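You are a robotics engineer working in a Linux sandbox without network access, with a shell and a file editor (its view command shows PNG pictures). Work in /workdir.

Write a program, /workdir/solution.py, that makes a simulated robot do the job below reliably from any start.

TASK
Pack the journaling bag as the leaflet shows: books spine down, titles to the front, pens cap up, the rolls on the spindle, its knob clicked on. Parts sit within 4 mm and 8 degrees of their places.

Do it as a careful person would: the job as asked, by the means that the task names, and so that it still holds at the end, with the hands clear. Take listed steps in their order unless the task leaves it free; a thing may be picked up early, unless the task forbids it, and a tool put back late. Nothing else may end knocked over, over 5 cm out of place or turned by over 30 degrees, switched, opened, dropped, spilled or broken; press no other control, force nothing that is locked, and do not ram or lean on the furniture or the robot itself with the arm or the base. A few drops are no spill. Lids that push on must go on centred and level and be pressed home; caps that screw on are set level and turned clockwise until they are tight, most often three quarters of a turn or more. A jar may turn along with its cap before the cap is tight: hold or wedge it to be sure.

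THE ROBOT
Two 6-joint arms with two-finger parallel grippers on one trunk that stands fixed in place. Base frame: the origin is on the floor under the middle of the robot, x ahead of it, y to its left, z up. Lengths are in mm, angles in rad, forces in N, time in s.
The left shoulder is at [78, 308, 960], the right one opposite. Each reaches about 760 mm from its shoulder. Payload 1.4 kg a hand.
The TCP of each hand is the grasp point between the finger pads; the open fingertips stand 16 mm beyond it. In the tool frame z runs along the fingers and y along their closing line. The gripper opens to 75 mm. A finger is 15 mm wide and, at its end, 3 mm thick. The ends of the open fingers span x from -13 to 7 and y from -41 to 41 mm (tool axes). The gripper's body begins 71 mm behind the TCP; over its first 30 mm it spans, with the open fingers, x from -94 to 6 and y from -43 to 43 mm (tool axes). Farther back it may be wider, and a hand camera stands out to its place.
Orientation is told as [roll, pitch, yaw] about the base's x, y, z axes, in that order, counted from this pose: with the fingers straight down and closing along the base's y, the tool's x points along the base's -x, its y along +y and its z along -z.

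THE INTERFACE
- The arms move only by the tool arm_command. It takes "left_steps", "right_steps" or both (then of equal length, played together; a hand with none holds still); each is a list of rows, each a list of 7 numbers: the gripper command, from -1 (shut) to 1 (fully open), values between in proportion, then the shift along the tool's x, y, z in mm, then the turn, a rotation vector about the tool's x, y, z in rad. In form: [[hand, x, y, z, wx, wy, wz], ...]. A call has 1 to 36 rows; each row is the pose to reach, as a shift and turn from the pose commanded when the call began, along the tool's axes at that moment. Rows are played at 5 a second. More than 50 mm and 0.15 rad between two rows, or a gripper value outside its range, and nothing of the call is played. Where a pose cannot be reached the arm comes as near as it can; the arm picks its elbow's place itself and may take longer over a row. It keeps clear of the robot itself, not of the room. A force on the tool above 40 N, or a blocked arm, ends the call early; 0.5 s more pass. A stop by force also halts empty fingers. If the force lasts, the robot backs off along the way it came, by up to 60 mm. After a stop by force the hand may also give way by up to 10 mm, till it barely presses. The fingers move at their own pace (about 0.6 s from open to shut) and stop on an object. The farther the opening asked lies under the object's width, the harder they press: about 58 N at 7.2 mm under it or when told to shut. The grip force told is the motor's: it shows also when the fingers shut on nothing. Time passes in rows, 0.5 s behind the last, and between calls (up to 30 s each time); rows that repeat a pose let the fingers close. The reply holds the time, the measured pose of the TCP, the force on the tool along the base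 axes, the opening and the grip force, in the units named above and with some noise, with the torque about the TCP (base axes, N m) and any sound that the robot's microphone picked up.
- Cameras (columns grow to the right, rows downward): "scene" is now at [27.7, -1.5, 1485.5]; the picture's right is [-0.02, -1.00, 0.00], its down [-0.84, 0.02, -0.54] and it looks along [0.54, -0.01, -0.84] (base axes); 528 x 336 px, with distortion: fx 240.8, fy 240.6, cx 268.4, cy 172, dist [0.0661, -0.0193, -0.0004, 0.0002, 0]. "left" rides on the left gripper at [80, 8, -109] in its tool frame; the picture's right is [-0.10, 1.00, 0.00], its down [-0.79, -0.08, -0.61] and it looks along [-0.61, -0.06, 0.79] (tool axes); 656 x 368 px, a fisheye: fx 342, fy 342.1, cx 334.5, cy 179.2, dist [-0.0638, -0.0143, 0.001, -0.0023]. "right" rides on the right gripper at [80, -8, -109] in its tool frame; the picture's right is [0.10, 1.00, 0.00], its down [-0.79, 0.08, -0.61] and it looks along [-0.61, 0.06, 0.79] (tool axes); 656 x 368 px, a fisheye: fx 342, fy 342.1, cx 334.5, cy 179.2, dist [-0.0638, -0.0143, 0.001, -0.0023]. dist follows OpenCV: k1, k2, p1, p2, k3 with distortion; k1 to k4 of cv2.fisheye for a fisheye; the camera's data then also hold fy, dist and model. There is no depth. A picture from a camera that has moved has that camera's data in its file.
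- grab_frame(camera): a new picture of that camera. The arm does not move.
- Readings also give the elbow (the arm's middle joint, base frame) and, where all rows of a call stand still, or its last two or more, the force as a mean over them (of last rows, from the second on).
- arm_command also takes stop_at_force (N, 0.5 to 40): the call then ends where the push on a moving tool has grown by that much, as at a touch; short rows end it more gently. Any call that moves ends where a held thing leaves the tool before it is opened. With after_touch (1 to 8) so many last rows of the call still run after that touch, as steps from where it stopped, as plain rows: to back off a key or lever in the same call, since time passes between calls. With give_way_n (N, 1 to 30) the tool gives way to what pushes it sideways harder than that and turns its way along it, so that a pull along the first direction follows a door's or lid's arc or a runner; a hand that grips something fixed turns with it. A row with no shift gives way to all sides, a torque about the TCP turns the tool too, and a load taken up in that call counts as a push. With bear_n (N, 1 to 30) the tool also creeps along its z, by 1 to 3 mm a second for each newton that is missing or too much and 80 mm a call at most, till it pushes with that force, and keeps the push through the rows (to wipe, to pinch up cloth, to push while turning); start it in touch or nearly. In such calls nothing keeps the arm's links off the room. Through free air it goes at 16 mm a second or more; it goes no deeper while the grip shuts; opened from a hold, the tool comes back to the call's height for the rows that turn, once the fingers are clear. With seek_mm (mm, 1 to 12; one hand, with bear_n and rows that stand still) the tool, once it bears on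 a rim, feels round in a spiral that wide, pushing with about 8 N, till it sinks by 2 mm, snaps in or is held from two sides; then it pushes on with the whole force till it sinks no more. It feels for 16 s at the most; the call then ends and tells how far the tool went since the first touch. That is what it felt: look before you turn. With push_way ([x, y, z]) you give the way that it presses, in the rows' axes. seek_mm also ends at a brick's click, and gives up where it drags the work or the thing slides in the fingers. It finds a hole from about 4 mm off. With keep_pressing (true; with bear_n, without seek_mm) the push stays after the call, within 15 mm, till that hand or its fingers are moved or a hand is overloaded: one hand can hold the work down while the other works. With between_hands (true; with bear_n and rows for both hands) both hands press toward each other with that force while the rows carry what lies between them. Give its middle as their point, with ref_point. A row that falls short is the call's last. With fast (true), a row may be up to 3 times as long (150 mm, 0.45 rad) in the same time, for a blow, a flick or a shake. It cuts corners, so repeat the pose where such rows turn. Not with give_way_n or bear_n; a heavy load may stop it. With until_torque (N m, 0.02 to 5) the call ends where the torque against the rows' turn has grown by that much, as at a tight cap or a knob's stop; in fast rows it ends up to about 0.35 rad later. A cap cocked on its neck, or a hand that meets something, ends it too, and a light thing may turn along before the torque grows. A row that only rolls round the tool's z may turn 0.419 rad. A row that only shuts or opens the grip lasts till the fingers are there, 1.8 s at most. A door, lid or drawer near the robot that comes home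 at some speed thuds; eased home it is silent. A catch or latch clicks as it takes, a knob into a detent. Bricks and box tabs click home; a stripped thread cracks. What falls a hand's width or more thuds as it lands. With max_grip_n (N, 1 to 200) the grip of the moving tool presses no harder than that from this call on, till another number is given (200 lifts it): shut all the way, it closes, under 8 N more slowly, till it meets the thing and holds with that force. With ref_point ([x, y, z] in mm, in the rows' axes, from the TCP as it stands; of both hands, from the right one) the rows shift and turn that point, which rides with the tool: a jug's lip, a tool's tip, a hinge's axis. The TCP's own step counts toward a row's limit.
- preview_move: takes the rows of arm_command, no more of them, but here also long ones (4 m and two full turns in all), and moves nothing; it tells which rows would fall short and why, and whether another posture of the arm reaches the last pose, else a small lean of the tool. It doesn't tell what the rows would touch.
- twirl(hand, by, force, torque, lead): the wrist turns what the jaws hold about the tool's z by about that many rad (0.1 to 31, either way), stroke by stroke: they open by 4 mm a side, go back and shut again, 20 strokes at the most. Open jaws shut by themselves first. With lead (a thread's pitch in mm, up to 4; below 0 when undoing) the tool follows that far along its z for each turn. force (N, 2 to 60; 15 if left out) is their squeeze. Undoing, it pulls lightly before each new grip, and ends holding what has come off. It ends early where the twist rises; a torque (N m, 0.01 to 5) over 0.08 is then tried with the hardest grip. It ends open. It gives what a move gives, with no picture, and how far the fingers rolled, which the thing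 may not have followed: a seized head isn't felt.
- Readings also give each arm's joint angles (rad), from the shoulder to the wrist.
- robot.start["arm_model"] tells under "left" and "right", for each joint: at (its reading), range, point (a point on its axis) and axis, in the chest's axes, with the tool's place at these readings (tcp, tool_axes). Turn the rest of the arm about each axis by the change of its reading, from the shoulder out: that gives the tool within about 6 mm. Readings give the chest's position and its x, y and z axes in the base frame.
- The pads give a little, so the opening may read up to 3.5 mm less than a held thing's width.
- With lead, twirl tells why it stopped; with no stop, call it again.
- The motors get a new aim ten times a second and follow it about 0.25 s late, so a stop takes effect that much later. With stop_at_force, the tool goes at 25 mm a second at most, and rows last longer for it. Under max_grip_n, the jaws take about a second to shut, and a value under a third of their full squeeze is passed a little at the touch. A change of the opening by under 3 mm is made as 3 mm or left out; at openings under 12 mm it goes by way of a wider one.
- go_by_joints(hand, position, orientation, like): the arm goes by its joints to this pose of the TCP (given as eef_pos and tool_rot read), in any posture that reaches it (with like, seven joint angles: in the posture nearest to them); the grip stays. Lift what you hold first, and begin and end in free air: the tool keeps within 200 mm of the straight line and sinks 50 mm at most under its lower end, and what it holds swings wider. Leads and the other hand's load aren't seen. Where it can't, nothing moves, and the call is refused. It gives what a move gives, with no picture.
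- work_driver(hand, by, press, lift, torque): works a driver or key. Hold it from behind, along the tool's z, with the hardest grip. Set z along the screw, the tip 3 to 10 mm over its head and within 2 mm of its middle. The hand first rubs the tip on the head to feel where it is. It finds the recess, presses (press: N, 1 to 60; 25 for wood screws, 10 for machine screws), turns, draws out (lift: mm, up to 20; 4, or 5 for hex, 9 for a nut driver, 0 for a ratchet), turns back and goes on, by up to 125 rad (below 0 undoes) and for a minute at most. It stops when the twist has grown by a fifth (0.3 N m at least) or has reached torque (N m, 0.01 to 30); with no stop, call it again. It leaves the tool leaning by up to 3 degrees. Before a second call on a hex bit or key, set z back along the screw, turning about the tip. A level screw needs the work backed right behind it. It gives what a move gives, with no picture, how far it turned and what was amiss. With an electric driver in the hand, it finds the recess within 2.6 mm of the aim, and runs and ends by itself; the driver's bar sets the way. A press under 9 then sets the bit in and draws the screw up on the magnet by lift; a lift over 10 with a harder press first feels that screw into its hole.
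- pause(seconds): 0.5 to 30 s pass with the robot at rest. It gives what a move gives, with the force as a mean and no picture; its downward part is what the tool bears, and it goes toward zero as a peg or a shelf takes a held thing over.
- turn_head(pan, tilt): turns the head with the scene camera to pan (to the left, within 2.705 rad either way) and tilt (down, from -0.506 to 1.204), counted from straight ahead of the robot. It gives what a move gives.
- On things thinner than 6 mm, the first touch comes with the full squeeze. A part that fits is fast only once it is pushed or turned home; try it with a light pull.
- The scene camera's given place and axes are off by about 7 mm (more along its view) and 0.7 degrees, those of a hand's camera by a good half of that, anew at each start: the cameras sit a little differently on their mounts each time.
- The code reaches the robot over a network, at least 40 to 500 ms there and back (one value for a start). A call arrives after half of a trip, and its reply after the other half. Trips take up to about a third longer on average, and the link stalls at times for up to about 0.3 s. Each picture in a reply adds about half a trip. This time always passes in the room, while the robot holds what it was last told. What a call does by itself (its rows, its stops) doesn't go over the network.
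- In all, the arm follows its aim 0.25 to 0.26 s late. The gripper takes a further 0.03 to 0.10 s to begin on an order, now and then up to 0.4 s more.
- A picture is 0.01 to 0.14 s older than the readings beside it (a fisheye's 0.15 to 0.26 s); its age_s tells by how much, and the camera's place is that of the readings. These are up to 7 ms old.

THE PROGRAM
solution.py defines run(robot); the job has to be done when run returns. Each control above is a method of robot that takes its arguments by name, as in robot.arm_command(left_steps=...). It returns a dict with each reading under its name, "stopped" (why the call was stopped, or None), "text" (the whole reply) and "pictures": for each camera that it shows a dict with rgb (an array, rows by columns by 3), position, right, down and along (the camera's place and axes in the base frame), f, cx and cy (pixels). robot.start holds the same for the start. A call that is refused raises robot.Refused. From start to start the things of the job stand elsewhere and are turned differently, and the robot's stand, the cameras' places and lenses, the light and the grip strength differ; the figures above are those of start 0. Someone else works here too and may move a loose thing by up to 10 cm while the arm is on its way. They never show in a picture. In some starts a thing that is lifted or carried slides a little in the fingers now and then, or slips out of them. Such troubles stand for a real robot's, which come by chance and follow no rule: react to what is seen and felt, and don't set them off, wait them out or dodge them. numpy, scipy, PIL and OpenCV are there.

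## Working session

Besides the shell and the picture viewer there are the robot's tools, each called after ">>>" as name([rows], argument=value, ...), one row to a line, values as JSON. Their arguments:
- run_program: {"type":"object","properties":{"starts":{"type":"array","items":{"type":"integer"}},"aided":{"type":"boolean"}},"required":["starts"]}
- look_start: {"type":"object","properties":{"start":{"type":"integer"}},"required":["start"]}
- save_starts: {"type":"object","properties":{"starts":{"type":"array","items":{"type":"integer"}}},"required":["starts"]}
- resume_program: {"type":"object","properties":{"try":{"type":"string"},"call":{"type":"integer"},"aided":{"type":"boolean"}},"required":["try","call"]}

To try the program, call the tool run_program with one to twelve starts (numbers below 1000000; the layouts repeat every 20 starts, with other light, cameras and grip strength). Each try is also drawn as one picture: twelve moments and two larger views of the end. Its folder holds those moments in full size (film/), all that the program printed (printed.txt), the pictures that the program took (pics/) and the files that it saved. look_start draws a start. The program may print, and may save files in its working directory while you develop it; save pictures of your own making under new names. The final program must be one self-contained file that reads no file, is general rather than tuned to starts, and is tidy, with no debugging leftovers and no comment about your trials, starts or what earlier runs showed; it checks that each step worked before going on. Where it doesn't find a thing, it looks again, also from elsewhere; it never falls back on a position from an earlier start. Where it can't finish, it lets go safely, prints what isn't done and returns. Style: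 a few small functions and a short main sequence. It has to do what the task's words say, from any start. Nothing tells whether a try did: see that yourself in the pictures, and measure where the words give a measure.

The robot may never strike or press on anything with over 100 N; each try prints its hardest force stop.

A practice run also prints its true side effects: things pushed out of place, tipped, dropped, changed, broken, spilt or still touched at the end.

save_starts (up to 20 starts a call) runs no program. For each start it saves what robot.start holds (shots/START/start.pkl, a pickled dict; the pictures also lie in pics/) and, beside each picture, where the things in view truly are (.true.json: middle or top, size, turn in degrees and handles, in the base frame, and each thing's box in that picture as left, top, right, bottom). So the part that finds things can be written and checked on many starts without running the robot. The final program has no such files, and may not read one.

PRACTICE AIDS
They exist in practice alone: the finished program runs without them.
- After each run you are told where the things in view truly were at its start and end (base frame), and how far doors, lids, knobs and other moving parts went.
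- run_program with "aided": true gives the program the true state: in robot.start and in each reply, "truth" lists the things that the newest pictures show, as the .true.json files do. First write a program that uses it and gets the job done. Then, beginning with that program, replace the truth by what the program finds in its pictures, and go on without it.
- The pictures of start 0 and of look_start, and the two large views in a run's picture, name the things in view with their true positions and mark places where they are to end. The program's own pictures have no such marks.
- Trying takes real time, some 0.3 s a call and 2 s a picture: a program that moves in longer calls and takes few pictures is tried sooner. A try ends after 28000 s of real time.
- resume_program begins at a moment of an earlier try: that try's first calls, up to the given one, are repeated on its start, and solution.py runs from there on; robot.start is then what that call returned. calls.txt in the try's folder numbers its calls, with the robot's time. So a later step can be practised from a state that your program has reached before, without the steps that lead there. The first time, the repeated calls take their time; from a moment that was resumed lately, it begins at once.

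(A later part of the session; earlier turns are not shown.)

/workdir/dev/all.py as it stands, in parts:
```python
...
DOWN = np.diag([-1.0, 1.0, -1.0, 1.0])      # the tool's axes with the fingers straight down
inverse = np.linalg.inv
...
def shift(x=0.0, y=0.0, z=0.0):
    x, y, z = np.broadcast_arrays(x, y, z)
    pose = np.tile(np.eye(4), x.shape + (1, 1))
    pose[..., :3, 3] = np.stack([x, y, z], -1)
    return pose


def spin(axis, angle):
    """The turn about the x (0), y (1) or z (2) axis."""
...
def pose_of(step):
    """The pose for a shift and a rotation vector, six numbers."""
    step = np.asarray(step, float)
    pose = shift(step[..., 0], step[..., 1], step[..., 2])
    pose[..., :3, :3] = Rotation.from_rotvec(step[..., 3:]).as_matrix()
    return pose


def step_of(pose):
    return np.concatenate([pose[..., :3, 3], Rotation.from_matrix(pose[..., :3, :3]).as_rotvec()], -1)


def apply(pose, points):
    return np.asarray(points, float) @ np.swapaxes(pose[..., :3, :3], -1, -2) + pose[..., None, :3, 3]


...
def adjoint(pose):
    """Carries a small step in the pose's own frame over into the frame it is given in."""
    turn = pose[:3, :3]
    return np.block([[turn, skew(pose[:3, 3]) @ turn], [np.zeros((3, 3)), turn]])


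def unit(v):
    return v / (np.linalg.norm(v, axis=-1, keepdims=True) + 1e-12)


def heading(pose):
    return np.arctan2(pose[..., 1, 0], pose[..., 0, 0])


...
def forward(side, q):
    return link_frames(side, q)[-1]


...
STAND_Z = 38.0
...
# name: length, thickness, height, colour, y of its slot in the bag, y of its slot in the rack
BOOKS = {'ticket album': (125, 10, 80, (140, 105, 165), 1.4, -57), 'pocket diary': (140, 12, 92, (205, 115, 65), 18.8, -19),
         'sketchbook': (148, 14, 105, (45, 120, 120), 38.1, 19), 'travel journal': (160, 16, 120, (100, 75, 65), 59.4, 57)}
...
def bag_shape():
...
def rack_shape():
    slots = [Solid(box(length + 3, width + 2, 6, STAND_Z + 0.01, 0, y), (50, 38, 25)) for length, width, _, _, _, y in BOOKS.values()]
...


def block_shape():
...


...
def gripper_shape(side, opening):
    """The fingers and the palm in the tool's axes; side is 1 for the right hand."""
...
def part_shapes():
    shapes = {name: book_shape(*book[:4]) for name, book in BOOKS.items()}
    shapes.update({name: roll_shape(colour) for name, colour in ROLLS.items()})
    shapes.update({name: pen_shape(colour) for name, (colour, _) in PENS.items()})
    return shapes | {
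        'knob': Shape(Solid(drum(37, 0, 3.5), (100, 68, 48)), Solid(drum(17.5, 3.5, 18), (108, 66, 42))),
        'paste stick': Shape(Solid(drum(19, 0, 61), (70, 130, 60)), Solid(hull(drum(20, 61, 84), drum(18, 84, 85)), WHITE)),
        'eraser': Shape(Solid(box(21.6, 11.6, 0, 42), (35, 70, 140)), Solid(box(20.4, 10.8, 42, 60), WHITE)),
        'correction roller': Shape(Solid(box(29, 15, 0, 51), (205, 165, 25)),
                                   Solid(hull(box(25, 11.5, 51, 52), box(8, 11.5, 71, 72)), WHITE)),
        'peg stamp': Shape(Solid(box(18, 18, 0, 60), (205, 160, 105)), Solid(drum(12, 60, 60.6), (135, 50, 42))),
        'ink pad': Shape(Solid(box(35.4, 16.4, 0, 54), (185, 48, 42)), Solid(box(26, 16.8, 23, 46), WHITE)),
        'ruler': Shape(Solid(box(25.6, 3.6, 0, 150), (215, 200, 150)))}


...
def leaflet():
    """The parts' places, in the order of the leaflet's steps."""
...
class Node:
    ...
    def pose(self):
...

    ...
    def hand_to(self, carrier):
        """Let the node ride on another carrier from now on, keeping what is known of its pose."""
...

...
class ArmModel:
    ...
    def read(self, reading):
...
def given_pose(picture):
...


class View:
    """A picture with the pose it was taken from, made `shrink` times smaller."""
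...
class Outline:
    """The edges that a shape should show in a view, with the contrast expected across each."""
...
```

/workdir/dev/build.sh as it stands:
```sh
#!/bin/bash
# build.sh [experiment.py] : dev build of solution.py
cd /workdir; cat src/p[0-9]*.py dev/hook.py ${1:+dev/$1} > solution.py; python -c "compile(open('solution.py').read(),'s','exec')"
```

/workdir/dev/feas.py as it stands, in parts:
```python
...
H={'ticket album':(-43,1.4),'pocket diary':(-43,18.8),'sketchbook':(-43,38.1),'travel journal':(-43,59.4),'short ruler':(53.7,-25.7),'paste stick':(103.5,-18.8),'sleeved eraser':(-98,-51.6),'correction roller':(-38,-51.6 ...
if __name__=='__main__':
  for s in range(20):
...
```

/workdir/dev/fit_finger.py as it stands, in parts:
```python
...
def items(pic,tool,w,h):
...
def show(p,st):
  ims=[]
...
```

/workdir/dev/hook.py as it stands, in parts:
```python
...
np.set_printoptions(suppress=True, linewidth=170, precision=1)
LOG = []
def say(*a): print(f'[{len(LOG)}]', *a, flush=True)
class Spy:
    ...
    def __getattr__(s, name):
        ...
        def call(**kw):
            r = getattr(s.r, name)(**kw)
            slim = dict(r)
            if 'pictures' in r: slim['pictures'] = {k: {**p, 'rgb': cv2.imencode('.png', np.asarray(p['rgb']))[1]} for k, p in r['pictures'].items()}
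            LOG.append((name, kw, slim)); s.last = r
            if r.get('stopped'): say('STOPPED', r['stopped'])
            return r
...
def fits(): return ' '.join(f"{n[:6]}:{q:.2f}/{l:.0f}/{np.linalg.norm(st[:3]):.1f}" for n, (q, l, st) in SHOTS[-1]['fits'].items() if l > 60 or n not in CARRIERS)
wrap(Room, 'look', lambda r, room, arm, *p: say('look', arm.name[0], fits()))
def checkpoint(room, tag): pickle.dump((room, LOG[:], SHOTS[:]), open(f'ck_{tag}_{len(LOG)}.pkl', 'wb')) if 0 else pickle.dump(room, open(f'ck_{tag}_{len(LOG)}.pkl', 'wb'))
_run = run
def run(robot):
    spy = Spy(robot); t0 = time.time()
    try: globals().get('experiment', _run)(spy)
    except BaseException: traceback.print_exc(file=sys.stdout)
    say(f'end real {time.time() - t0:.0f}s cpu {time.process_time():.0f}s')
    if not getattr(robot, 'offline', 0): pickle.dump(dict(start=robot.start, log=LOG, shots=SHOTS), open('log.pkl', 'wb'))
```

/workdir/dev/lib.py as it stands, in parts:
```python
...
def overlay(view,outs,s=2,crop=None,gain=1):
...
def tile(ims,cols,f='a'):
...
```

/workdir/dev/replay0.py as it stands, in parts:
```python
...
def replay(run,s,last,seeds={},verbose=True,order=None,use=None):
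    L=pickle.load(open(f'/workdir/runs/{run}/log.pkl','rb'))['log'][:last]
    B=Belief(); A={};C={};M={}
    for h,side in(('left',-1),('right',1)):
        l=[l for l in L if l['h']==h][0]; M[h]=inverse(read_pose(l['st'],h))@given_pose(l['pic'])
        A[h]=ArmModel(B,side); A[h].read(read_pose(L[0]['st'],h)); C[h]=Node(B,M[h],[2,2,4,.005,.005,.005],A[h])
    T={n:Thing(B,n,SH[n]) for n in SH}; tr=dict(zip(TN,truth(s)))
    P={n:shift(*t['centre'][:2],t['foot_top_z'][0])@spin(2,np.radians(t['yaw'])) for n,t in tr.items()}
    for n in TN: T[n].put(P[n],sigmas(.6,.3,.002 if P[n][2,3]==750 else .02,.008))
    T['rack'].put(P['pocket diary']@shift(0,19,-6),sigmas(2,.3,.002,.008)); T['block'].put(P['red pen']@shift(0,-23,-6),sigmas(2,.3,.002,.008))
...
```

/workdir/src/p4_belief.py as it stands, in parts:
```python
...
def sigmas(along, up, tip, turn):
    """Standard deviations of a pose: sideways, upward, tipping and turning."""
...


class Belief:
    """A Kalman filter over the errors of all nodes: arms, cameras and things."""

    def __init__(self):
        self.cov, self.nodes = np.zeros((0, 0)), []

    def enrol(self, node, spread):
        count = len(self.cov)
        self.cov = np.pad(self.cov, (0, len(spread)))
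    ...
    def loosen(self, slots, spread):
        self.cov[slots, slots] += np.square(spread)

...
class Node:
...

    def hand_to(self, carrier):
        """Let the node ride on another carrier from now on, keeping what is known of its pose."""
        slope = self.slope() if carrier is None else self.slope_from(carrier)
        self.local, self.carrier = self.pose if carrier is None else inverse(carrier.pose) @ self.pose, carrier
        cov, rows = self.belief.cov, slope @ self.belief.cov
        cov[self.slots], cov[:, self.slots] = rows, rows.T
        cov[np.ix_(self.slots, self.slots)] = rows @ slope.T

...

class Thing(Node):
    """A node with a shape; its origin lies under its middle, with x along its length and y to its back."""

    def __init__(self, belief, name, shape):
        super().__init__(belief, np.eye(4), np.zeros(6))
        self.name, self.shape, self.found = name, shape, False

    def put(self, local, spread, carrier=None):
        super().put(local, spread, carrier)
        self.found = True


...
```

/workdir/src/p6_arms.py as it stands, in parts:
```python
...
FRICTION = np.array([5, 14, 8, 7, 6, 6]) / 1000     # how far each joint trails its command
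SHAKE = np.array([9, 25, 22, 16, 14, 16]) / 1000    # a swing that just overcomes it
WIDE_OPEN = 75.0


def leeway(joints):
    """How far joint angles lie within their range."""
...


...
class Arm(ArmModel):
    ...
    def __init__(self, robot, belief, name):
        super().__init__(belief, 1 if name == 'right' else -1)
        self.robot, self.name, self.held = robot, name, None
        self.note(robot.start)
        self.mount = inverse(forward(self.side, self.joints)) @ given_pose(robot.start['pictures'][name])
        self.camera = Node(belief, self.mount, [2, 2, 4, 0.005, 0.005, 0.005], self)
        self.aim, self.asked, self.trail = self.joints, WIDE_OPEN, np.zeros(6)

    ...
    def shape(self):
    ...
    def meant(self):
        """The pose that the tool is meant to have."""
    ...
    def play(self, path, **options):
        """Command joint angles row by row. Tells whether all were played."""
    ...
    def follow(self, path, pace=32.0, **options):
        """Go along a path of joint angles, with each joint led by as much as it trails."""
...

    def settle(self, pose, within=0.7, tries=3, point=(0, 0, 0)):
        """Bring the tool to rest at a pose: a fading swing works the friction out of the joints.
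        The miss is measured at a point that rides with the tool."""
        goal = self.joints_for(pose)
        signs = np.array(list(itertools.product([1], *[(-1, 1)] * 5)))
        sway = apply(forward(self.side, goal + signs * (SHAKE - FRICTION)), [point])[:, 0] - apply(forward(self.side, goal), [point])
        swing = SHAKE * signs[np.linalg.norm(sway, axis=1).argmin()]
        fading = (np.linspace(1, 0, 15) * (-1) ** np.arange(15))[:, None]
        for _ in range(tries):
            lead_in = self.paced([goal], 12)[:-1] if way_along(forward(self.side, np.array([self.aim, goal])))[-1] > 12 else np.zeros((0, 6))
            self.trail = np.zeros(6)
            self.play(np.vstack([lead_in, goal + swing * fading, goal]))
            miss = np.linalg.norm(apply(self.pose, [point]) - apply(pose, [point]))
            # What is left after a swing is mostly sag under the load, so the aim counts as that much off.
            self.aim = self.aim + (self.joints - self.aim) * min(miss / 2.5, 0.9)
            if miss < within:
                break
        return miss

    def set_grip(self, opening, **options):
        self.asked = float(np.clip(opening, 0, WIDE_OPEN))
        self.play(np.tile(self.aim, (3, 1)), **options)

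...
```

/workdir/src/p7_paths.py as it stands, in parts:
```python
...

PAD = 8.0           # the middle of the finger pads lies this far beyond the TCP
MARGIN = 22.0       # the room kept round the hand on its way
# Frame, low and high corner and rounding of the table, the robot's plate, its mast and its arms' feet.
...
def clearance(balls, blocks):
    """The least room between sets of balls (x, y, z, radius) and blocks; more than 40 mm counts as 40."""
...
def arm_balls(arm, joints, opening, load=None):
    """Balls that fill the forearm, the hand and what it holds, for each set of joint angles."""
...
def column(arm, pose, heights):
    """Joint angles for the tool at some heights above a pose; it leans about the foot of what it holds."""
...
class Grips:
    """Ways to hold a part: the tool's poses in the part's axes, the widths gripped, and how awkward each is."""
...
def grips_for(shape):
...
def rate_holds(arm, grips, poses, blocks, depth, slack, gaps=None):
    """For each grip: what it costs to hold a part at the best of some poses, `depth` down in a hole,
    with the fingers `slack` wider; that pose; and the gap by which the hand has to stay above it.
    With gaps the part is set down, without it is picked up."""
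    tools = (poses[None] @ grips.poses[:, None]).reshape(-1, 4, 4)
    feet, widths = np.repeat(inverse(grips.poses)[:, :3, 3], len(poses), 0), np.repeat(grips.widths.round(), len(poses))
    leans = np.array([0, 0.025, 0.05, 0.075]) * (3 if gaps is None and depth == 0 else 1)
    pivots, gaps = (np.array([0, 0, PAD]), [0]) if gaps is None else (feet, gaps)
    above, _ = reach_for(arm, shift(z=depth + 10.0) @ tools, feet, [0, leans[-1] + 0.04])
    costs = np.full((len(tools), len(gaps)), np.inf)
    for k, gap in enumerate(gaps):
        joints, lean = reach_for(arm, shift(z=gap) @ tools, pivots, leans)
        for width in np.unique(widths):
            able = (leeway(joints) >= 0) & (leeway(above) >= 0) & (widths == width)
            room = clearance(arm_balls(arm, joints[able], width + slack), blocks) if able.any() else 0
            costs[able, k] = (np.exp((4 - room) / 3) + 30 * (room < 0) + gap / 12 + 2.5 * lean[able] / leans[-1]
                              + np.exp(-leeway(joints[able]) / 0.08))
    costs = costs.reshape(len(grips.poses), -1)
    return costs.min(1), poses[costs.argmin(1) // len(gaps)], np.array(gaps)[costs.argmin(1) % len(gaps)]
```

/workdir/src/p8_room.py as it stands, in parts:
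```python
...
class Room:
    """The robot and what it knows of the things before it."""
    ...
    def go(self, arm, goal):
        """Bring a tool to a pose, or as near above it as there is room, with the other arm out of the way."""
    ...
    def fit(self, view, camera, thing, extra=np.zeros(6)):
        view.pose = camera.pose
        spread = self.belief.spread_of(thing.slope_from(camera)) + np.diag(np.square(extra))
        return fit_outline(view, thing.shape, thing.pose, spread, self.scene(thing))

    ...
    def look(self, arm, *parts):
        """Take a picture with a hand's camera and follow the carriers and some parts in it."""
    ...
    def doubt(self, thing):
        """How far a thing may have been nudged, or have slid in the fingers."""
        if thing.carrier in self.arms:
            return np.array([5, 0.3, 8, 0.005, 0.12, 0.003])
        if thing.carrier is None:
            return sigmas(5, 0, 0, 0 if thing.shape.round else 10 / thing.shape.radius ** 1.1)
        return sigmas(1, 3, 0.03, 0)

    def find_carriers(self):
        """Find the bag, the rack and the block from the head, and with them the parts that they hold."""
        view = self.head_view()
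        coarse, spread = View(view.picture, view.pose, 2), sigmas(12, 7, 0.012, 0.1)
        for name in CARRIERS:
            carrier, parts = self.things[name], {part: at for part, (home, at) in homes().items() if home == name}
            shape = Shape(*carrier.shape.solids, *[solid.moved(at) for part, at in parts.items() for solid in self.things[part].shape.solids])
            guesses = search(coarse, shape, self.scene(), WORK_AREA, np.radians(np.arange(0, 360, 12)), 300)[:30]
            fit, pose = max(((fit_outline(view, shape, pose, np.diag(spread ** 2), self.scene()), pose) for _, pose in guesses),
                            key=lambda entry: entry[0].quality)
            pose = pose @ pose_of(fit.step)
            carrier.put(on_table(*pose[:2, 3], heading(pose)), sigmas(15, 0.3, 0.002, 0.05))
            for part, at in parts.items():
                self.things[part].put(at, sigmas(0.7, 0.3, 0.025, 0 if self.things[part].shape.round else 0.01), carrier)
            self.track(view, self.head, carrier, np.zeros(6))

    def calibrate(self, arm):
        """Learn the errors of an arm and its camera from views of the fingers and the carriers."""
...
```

```bash
cd /workdir; cat runs/009_start13/calls.txt | tr '\n' ';'; ls -la --time-style=full-iso runs/009_start13/pics/*.png runs/009_start13 | awk '{print $7,$9}' | cut -c1-80; cd dev; cat > show.py <<'E'
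# show.py run cols scale call.. [-n] : pictures of a logged run with the fitted outlines
from lib import *
SH={'bag':bag_shape(),'rack':rack_shape(),'block':block_shape()}|part_shapes()
def load(run):
    return pickle.load(open(glob.glob(f'/workdir/runs/{int(run):03d}_*')[0]+'/log.pkl','rb'))
def picture(D,call):
    p=dict(list(D['log'][call-1-D.get('first',0)][2]['pictures'].values())[0]); p['rgb']=cv2.imdecode(p['rgb'],1); return p
def shot(D,call): return [s for s in D['shots'] if s['call']==call][-1]
def outlines(D,call,names=None):
    s=shot(D,call); v=View(picture(D,call),s['camera']); hands=[(gripper_shape(a,round(w,1)),p) for a,w,p in s['arms']]
    sc={n:(SH[n],p) for n,p in s['poses'].items()}
    return v,[Outline(v,*sc[n],hands+[x for k,x in sc.items() if k!=n],2000) for n in names or s['fits'] if n in sc]
if __name__=='__main__':
    a=[x for x in sys.argv[1:] if x[0]!='-']; D=load(a[0]); ims=[]
    calls=list(map(int,a[3:])) or [s['call'] for s in D['shots']]
    for c in calls:
        try: v,o=outlines(D,c)
        except IndexError: p=picture(D,c); v,o=View(p,given_pose(p)),[]
        im=overlay(v,[] if '-n' in sys.argv else o,max(float(a[2]),1),gain=1.3); im=cv2.resize(np.ascontiguousarray(im),(int(656*float(a[2])),int(368*float(a[2]))),interpolation=cv2.INTER_AREA)
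        cv2.putText(im,str(c),(4,16),0,.55,(0,255,255),1); ims.append(im)
    tile(ims,int(a[1]))
E
python show.py 9 3 1
```

```text
1 4.2 s arm_command;2 8.3 s arm_command;3 9.6 s turn_head;4 9.9 s grab_frame;5 23.8 s arm_command;6 28.1 s arm_command;7 28.3 s grab_frame;8 35.5 s arm_command;9 35.8 s grab_frame;10 39.9 s arm_command;11 40.1 s grab_frame;12 45.5 s arm_command;13 45.8 s grab_frame;14 53.7 s arm_command;15 58.9 s arm_command;16 59.1 s grab_frame;17 64.1 s arm_command;18 64.4 s grab_frame;19 68.8 s arm_command;20 69.0 s grab_frame;21 73.3 s arm_command;22 73.5 s grab_frame;00:00:00.000000000 runs/009_start13/pics/000_left.png
00:00:00.000000000 runs/009_start13/pics/000_right.png
00:00:00.000000000 runs/009_start13/pics/000_scene.png
00:00:00.000000000 runs/009_start13/pics/005_scene.png
00:00:00.000000000 runs/009_start13/pics/009_left.png
00:00:00.000000000 runs/009_start13/pics/012_left.png
00:00:00.000000000 runs/009_start13/pics/014_left.png
00:00:00.000000000 runs/009_start13/pics/017_left.png
00:00:00.000000000 runs/009_start13/pics/022_right.png
00:00:00.000000000 runs/009_start13/pics/025_right.png
00:00:00.000000000 runs/009_start13/pics/027_right.png
00:00:00.000000000 runs/009_start13/pics/030_right.png
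 
 
 
19:28:10.962172542 .
19:26:08.814168078 ..
00:00:00.000000000 calls.txt
19:27:59.162172111 ck_cal_22.pkl
19:28:10.954172542 film
00:00:00.000000000 film.png
19:27:58.994718288 pics
19:27:59.166172111 printed.txt
19:26:08.819002835 solution.pyTraceback (most recent call last):
  File "/workdir/dev/show.py", line 14, in <module>
    a=[x for x in sys.argv[1:] if x[0]!='-']; D=load(a[0]); ims=[]
                                                ~~~~^^^^^^
  File "/workdir/dev/show.py", line 5, in load
    return pickle.load(open(glob.glob(f'/workdir/runs/{int(run):03d}_*')[0]+'/log.pkl','rb'))
                       ~~~~^^^^^^^^^^^^^^^^^^^^^^^^^^^^^^^^^^^^^^^^^^^^^^^^^^^^^^^^^^^^^^^^^
FileNotFoundError: [Errno 2] No such file or directory: '/workdir/runs/009_start13/log.pkl'
```

View /workdir/v/a.png

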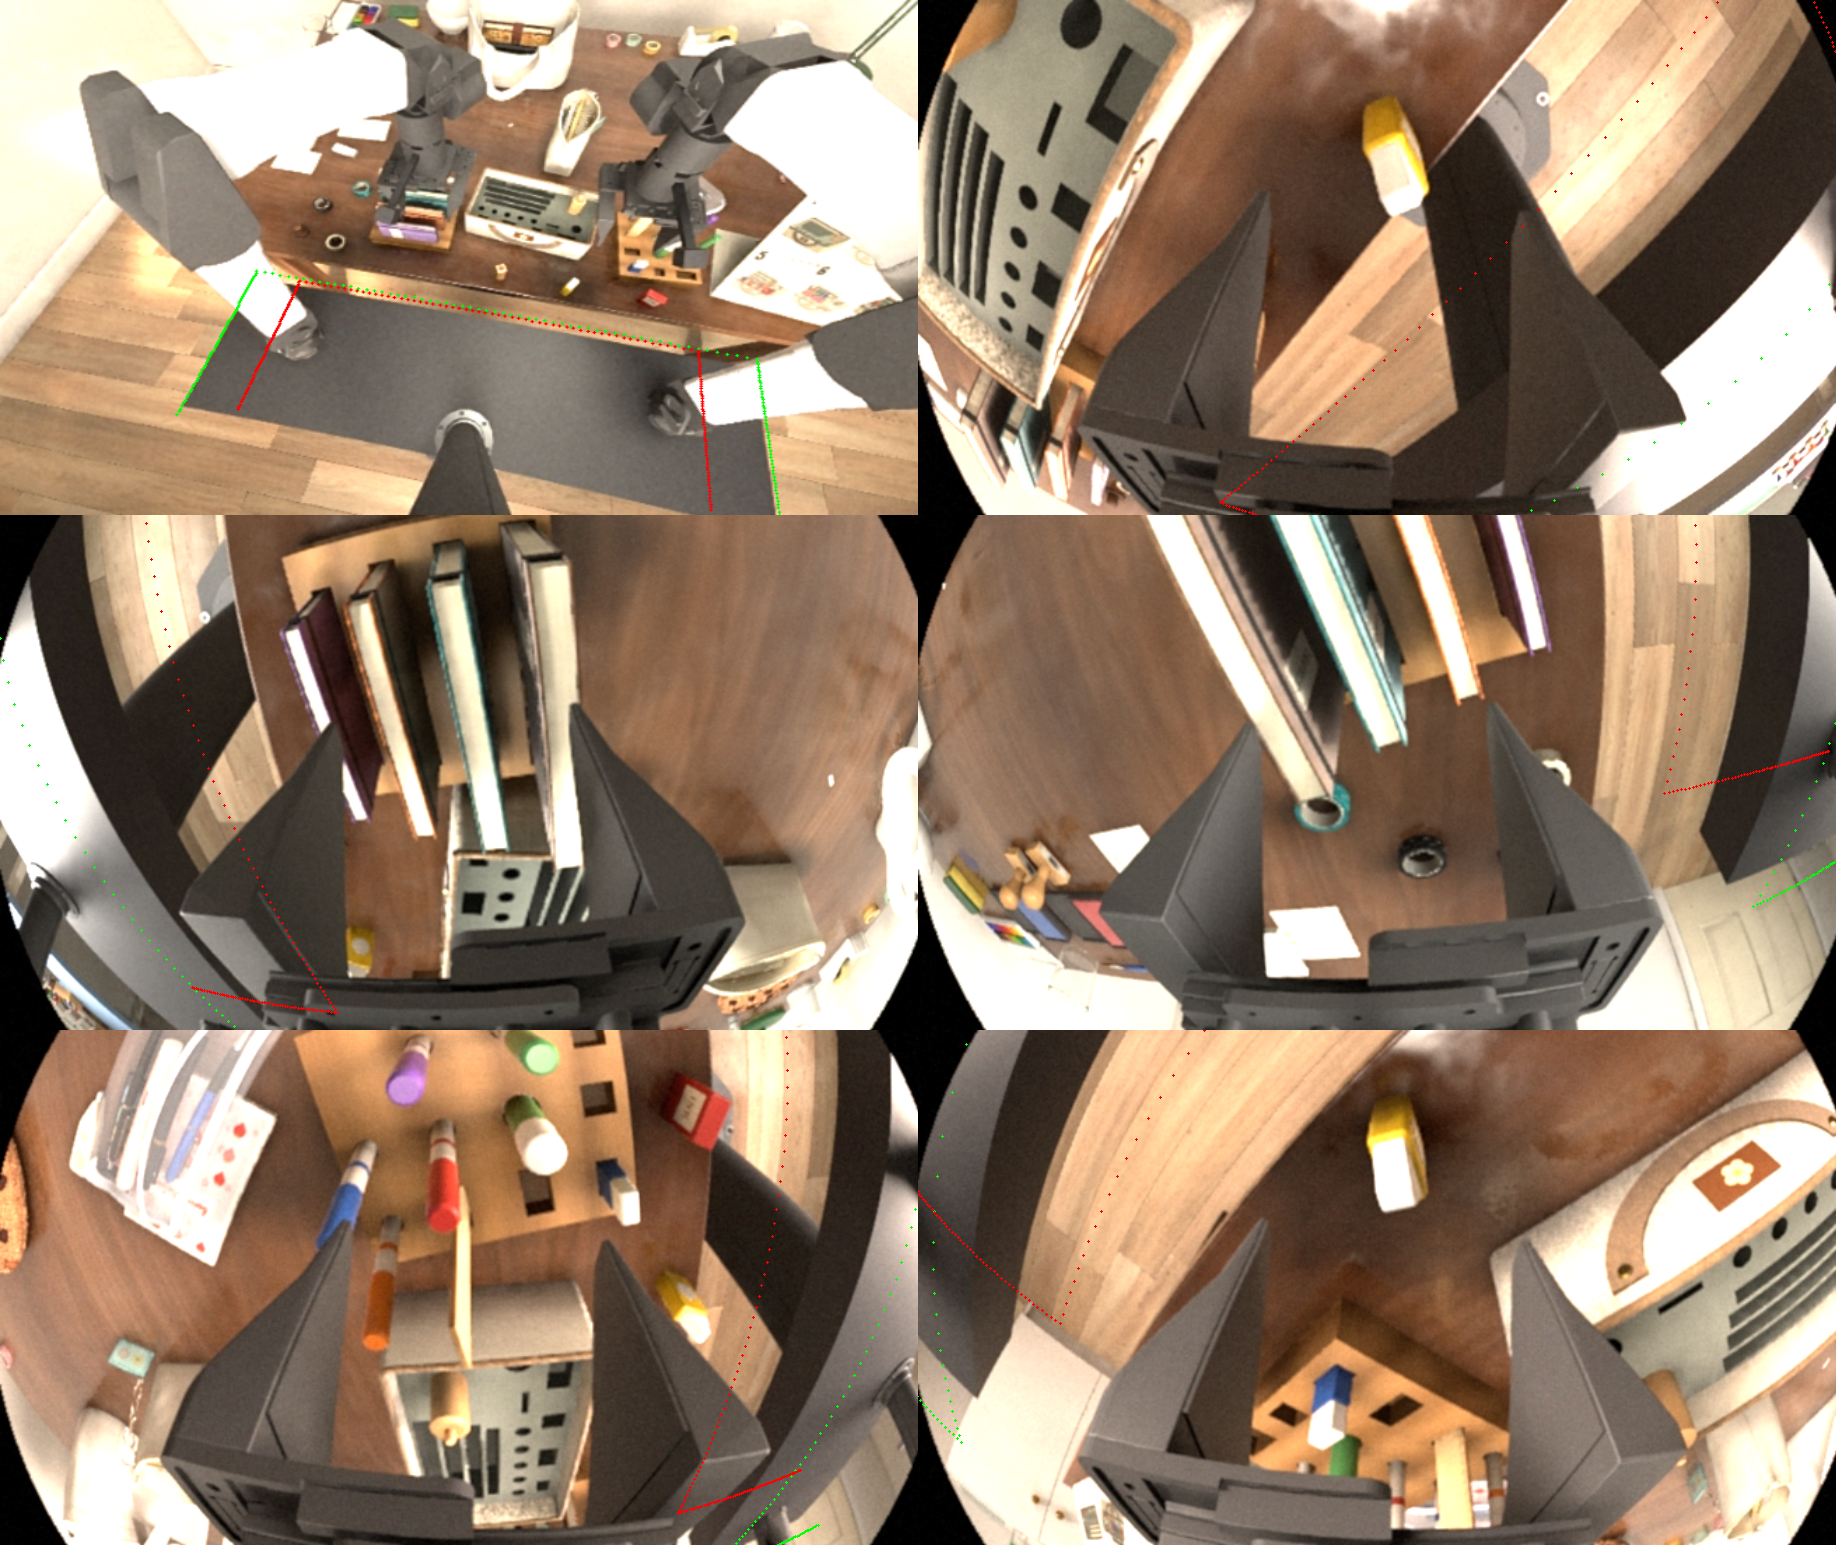

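```bash
cd /workdir/src; python - <<'E'
p=open('p6_arms.py').read()
a=p.index('    def settle('); b=p.index('    def set_grip')
p=p[:a]+'''    def settle(self, goal, within, tries=2):
        """Come to rest at some joint angles: a fading swing works the friction out of the joints.
        Gives the miss, measured at the foot of what is held."""
        point = [(0, 0, PAD) if self.held is None else self.held.local[:3, 3]]
        place = lambda joints: apply(forward(self.side, joints), point)[..., 0, :]
        signs = np.array(list(itertools.product([1], *[(-1, 1)] * 5)))
        swing = SHAKE * signs[np.linalg.norm(place(goal + signs * (SHAKE - FRICTION)) - place(goal), axis=1).argmin()]
        for _ in range(tries):
            miss = np.linalg.norm((place(self.joints) - place(goal)) * (1, 1, 0.4))
            if miss < within:
                break
            self.trail = np.zeros(6)
            self.play(goal + swing * (np.linspace(1, 0, 13) * (-1) ** np.arange(13))[:, None])
            # What is left after the swing is mostly sag under the load, so the aim counts as that much off.
            self.aim = self.aim + (self.joints - self.aim) * min(np.linalg.norm(place(self.joints) - place(goal)) / 3, 0.9)
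        return np.linalg.norm((place(self.joints) - place(goal)) * (1, 1, 0.4))

'''+p[b:]
p=p.replace('WIDE_OPEN = 75.0\n','WIDE_OPEN = 75.0\nPAD = 8.0           # the middle of the finger pads lies this far beyond the TCP\n')
open('p6_arms.py','w').write(p)
p=open('p7_paths.py').read()
p=p.replace('PAD = 8.0           # the middle of the finger pads lies this far beyond the TCP\n','')
p=p.replace('''            room = clearance(arm_balls(arm, joints[able], width + slack), blocks) if able.any() else 0
            costs[able, k] = (np.exp((4 - room) / 3) + 30 * (room < 0) + gap / 12 + 2.5 * lean[able] / leans[-1]
                              + np.exp(-leeway(joints[able]) / 0.08))''','''            if able.any():
                balls = arm_balls(arm, joints[able], width + slack)
                room = np.where(clearance(balls, blocks[:1]) > 0, clearance(balls, blocks[1:]), -1)
                costs[able, k] = (np.exp((4 - room) / 3) + 30 * (room < 0) + gap / 12 + 2.5 * lean[able] / leans[-1]
                                  + np.exp(-leeway(joints[able]) / 0.08))''')
open('p7_paths.py','w').write(p)
p=open('../dev/hook.py').read()
p=p.replace("if not getattr(robot, 'offline', 0): pickle","if 'run_path' in __name__: pickle")
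a=p.index('def checkpoint'); b=p.index('_run = run')
p=p[:a]+'''def register():
    import types
    m = types.ModuleType('<run_path>'); m.__dict__.update(globals()); sys.modules['<run_path>'] = m
def checkpoint(room, tag):
    if 'run_path' in __name__: register(); pickle.dump(room, open(f'ck_{len(LOG)}.pkl', 'wb')); say('checkpoint', tag)
def restore(robot, run, call):
    import glob
    register(); room = pickle.load(open(glob.glob(f'/workdir/runs/{run:03d}_*')[0] + f'/ck_{call}.pkl', 'rb'))
    room.robot = robot; LOG.extend([None] * call)
    for a in room.arms: a.robot = robot
    return room
'''+p[b:]
p=p.replace("            r = getattr(s.r, name)(**kw)\n","            t0 = time.time(); r = getattr(s.r, name)(**kw); REAL[name] = REAL.get(name, 0) + time.time() - t0\n").replace("LOG = []\n","LOG = []; REAL = {}\n")
p=p.replace("cpu {time.process_time():.0f}s')","cpu {time.process_time():.0f}s', {k: round(v) for k, v in REAL.items()})")
open('../dev/hook.py','w').write(p)
E
cat > p9_job.py <<'E'


# ---------------------------------------------------------------- moving one part

@dataclass
class Plan:
    """Which arm takes a part, with the tool's pose in the part's axes and the width gripped."""
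    cost: float
    arm: Arm
    grip: np.ndarray
    width: float


def turned(pose, turns):
    return pose @ spin(2, np.arange(turns) * 2 * np.pi / turns)


def gaps_for(place):
    return [gap for gap in (0, 5, 10, 16, 22) if gap <= place.depth / 2]


def depth_of(part):
    """How deep a part stands in its hole."""
    return 0 if part.carrier is None else STAND_Z - part.local[2, 3]


def plan_move(room, part, place):
    grips, blocks, plans = grips_for(part.shape), room.blocks(part), []
    for arm in room.arms:
        pick, poses, _ = rate_holds(arm, grips, turned(part.pose, place.turns), blocks, depth_of(part), 12)
        put, _, _ = rate_holds(arm, grips, turned(room.bag.pose @ place.pose, place.turns), blocks, place.depth, 5, gaps_for(place))
        best = (grips.costs + pick + put).argmin()
        plans.append(Plan((grips.costs + pick + put)[best], arm, inverse(part.pose) @ poses[best] @ grips.poses[best], grips.widths[best]))
    return min(plans, key=lambda plan: plan.cost)


def slide(arm, pose, height, pace):
    """Move the tool straight up or down to a height above a pose."""
    start = arm.meant[2, 3] - pose[2, 3]
    return arm.follow(column(arm, pose, np.linspace(start, height, int(abs(height - start) / 8) + 2)), pace)


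def take(room, part, plan):
    arm, depth = plan.arm, depth_of(part)
    arm.asked = plan.width + 16
    room.go(arm, part.pose @ plan.grip)
    room.look(arm, part)
    slide(arm, part.pose @ plan.grip, 3, 14)
    room.look(arm, part)
    arm.settle(column(arm, part.pose @ plan.grip, [0])[0], 1.2)
    arm.set_grip(0)
    carrier = part.carrier
    part.hand_to(arm)
    across = np.abs(plan.grip[:2, 1]) > 0.7
    part.local = part.local @ (spin(2, heading(plan.grip @ DOWN)) if part.shape.round else np.eye(4))
    arm.held = part
    slide(arm, arm.meant, depth + 12, 10)


def run(robot):
    pass
E
```

```text
(no output)
```

```bash
cd /workdir/src; python - <<'E'
p=open('p4_belief.py').read()
p=p.replace('''class Belief:''','''def covariance(spread):
    """A spread is a row of standard deviations, or a matrix whose columns are such steps."""
    root = np.diag(spread) if np.ndim(spread) == 1 else spread
    return root @ root.T


class Belief:''')
p=p.replace("self.cov[slots, slots] += np.square(spread)","self.cov[np.ix_(slots, slots)] += covariance(spread)")
a=p.index('\n    def hand_to('); b=p.index('\n\nclass Thing')
p=p[:a]+p[b:]
open('p4_belief.py','w').write(p)
p=open('p8_room.py').read()
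p=p.replace("np.diag(np.square(extra))","covariance(extra)").replace("np.diag(spread ** 2)","covariance(spread)")
p=p.replace("return np.array([5, 0.3, 8, 0.005, 0.12, 0.003])","return adjoint(inverse(thing.local)) * (3, 0.2, 5, 0.003, 0.1, 0.003)")
open('p8_room.py','w').write(p)
p=open('p9_job.py').read()
a=p.index('def take(')
p=p[:a]+'''def pinched(arm, part):
    """A part's pose in the tool's axes once the fingers have centred it and set it square to themselves."""
    local = inverse(arm.pose) @ part.pose
    across = unit(local[1, :3] * (1, 1, 0))
    across = local[:3, :3] @ (across if part.shape.round else across.round())
    local = pose_of(np.r_[0, 0, 0, np.cross(across, (0, 1, 0))]) @ local
    return shift(y=-local[1, 3]) @ local


def take(room, part, plan):
    arm, depth = plan.arm, depth_of(part)
    arm.asked = plan.width + 16
    room.go(arm, part.pose @ plan.grip)
    room.look(arm, part)
    slide(arm, part.pose @ plan.grip, 0, 14)
    room.look(arm, part)
    arm.settle(column(arm, part.pose @ plan.grip, [0])[0], 1.5)
    local = pinched(arm, part)
    arm.set_grip(0)
    part.put(local, adjoint(inverse(local)) * (0.8, 0.2, 0.8, 0.003, 0.012, 0.003), arm)
    arm.held = part
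    slide(arm, arm.meant, depth + 12, 10)


def run(robot):
    pass
'''
open('p9_job.py','w').write(p)
E
cd ../dev; cat > e1.py <<'E'

def off(room, part, seat):
    s = step_of(inverse(room.bag.pose @ seat) @ part.pose); return f'xyz {s[:3]} deg {np.degrees(s[3:])} F {part.carrier.force if part.carrier in room.arms else ""}'
def insert(room, arm, part, place):
    grips = Grips(inverse(part.local)[None], np.array([arm.opening]), np.zeros(1))
    cost, poses, gaps = rate_holds(arm, grips, turned(room.bag.pose @ place.pose, place.turns), room.blocks(), place.depth, 5, gaps_for(place))
    seat, gap = inverse(room.bag.pose) @ poses[0], gaps[0]
    say('put cost', cost, 'gap', gap, 'opening', arm.opening)
    tool = lambda: room.bag.pose @ seat @ inverse(part.local)
    room.go(arm, tool()); room.look(arm, part); say('above', off(room, part, seat))
    slide(arm, tool(), place.depth + 7, 10); say('hover', off(room, part, seat))
    arm.settle(column(arm, tool(), [place.depth + 6])[0], 0.5, 1); say('settled', off(room, part, seat))
    room.look(arm, part); say('seen', off(room, part, seat)); checkpoint(room, part.name)
    for attempt in range(4):
        arm.settle(column(arm, tool(), [place.depth + 5])[0], 0.5, 2); say('settled', off(room, part, seat))
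        slide(arm, tool(), place.depth - 12, 3); say('pushed', off(room, part, seat))
        if (inverse(room.bag.pose @ seat) @ part.pose)[2, 3] < place.depth - 5: break
        room.look(arm, part); say('contact', off(room, part, seat))
        slide(arm, tool(), place.depth + 6, 5)
    slide(arm, tool(), gap - (6 if gap == 0 else 0), 6); say('down', off(room, part, seat))
    room.look(arm, part)
    arm.set_grip(arm.opening + 7); arm.held = None
    part.put(seat, sigmas(0.7, 3, 0.025, 0 if part.shape.round else 0.01), room.bag)
    slide(arm, arm.meant, 45, 12); room.look(arm, part); say('left', off(room, part, seat))
def experiment(robot):
    room = Room(robot); room.find_carriers(); say('head', fits())
    for arm in room.arms: room.calibrate(arm)
    room.floor = 0; checkpoint(room, 'cal')
    for name, place in leaflet().items():
        part = room.things[name]
        if name in ('ticket album', 'pocket diary', 'eraser', 'paste stick', 'ruler', 'red pen'):
            plan = plan_move(room, part, place); say('====', name, plan.arm.name, f'{plan.cost:.1f} w{plan.width:.0f}', plan.grip[:3, 3], plan.grip[:3, 2])
            take(room, part, plan); insert(room, plan.arm, part, place)
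E
./build.sh e1.py
```

```text
(no output)
```

>>> run_program(starts=[13])

```text
start 13: the program ran to its end; ended at 444 s after 181 calls; force stops 0; side effects: none; picture: runs/010_start13/film.png
truly, at the start (base frame, mm): journaling bag middle [465.0, -49.0, 805.0], turned -97.0 degrees; ticket album middle [353.0, 205.0, 796.0], turned -88.0 degrees; pocket diary middle [391.0, 207.0, 802.0], turned -88.0 degrees; sketchbook middle [429.0, 208.0, 808.0], turned -88.0 degrees; travel journal middle [467.0, 209.0, 816.0], turned -88.0 degrees; felt pen middle [453.0, -322.0, 823.0], turned -87.0 degrees; felt pen middle [496.0, -267.0, 823.0], turned -87.0 degrees; felt pen middle [411.0, -377.0, 823.0], turned -87.0 degrees; felt pen middle [499.0, -319.0, 823.0], turned -87.0 degrees; felt pen middle [456.0, -374.0, 823.0], turned -87.0 degrees; short ruler middle [454.0, -270.0, 831.0], turned -87.0 degrees; paste stick middle [407.0, -325.0, 810.0], turned -87.0 degrees; sleeved eraser middle [358.0, -276.0, 798.0], turned -87.0 degrees; correction roller middle [291.0, -153.0, 786.0], turned -30.0 degrees; peg stamp middle [295.0, -6.0, 780.0], turned -155.0 degrees; small ink pad middle [293.0, -314.0, 777.0], turned 65.0 degrees
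truly, at the end (base frame, mm): journaling bag middle [462.0, -49.0, 805.0], turned -96.0 degrees; ticket album middle [466.0, -6.0, 805.0], turned -96.0 degrees; pocket diary middle [483.0, -6.0, 811.0], turned -96.0 degrees; sketchbook middle [429.0, 208.0, 808.0], turned -88.0 degrees; travel journal middle [467.0, 209.0, 816.0], turned -88.0 degrees; felt pen middle [444.0, 61.0, 828.0], turned 115.0 degrees; felt pen middle [411.0, -377.0, 823.0], turned -87.0 degrees; felt pen middle [499.0, -319.0, 823.0], turned -87.0 degrees; felt pen middle [456.0, -374.0, 823.0], turned -87.0 degrees; short ruler middle [429.0, -98.0, 835.0], turned -95.0 degrees; paste stick middle [431.0, -149.0, 812.0], turned -108.0 degrees; sleeved eraser middle [419.0, 56.0, 813.0], turned -96.0 degrees; correction roller middle [291.0, -153.0, 786.0], turned -30.0 degrees; peg stamp middle [295.0, -6.0, 780.0], turned -155.0 degrees; small ink pad middle [293.0, -314.0, 777.0], turned 65.0 degrees; dotted tape roll middle [483.0, 365.0, 757.0], turned 42.0 degrees
8] deg [-0.  -0.1  0.4] F [2.  1.3 1.3]
[142] settled xyz [-0.8 -0.3 52.2] deg [ 0.2 -0.   0.1] F [-0.3 -0.7  0.6]
[143] look r bag:0.37/2263/1.6 rack:0.15/92/0.4 ruler:0.38/245/0.3
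[143] seen xyz [ 1.4 -0.6 51.8] deg [ 0.3 -0.2 -0.1] F [-0.3 -0.7  0.6]
[143] checkpoint ruler
[145] settled xyz [ 0.  -0.9 51.7] deg [ 0.1 -0.1 -0. ] F [-0.5 -1.3 -0.8]
[146] pushed xyz [-1.8  0.5 42.4] deg [0.5 0.4 0.2] F [2.1 1.8 3.6]
[147] look r bag:0.36/2277/1.6 rack:0.11/85/0.4 ruler:0.36/239/0.3
[147] contact xyz [ 0.9  0.5 42.2] deg [ 0.7  0.2 -0. ] F [2.1 1.8 3.6]
[150] settled xyz [ 0.8 -0.4 48.8] deg [-0.2 -0.1 -0.1] F [-0.1  0.9 -1.1]
[151] pushed xyz [-0.6  2.5 42.5] deg [ 0.8  0.6 -0.2] F [2.6 1.8 4.3]
[152] look r bag:0.38/2223/1.2 rack:0.11/68/0.1 ruler:0.41/216/0.2
[152] contact xyz [ 1.4  2.  42.1] deg [ 0.9  0.4 -0.3] F [2.6 1.8 4.3]
[155] settled xyz [ 0.9  0.5 50.7] deg [ 0.2 -0.1 -0.1] F [ 0.7  0.  -0.3]
[156] pushed xyz [-0.6  0.6 34. ] deg [ 0.1  0.1 -0. ] F [2.7 1.7 0.9]
[157] down xyz [-1.9  0.7 -2.7] deg [ 0.3  0.3 -0. ] F [0.9 1.1 3.2]
[158] look r bag:0.39/2521/0.5 ruler:0.46/191/0.1
[161] look r bag:0.39/2273/1.3 ruler:0.49/192/0.5
[161] left xyz [ 0.1 -0.1  0.5] deg [ 0.2  0.  -0.1] F 
[161] ==== red pen right 0.3 w13 [ -2.1   0.  128.7] [ 0.3 -0.  -1. ]
[163] look r bag:0.40/294/3.2 block:0.50/1138/1.5 red pe:0.33/155/0.2
[165] look r bag:0.31/73/1.2 block:0.49/1164/1.3 red pe:0.35/257/0.2
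[167] put cost [0.1] gap 0 opening 11.8
[170] look r bag:0.34/2113/1.0 rack:0.21/202/2.2 block:0.47/265/0.6 red pe:0.38/206/0.9
[170] above xyz [ -6.   -3.8 112.3] deg [-7.1 -1.8 -0.1] F [-4.1 -1.4 -1.2]
[171] hover xyz [  4.4 -21.3  57.5] deg [-4.5 -1.4 -0.1] F [-2.2 -1.2 -1.4]
[172] settled xyz [  2.2 -16.7  51.9] deg [-3.5 -0.8  0. ] F [-1.9 -1.5 -0.5]
[173] look r bag:0.31/2718/2.6 rack:0.29/234/1.4 block:0.44/187/0.3 red pe:0.35/207/0.3
[173] seen xyz [  0.8 -16.4  51.9] deg [-3.5 -0.9 -0.1] F [-1.9 -1.5 -0.5]
[173] checkpoint red pen
[175] settled xyz [  1.6 -10.   55. ] deg [-2.9 -0.8  0. ] F [ 2.4  1.9 -1.1]
[176] pushed xyz [ 0.8  3.1 40.9] deg [-0.2 -0.2 -0.2] F [3.9 1.3 1.7]
[177] down xyz [ 1.6  3.6 -1.9] deg [-0.2 -0.2 -0.2] F [3.8 2.5 0.9]
[178] look r bag:0.35/2309/2.7 rack:0.28/265/2.6 block:0.49/106/0.7 red pe:0.37/187/0.2
[181] look r bag:0.25/2337/1.9 rack:0.35/220/3.1 block:0.49/94/0.7 red pe:0.44/145/2.4
[181] left xyz [0.5 3.5 3.7] deg [-2.9  1.  -0. ] F 
[181] end real 892s cpu 41s {'arm_command': 720, 'turn_head': 2, 'grab_frame': 132}
```

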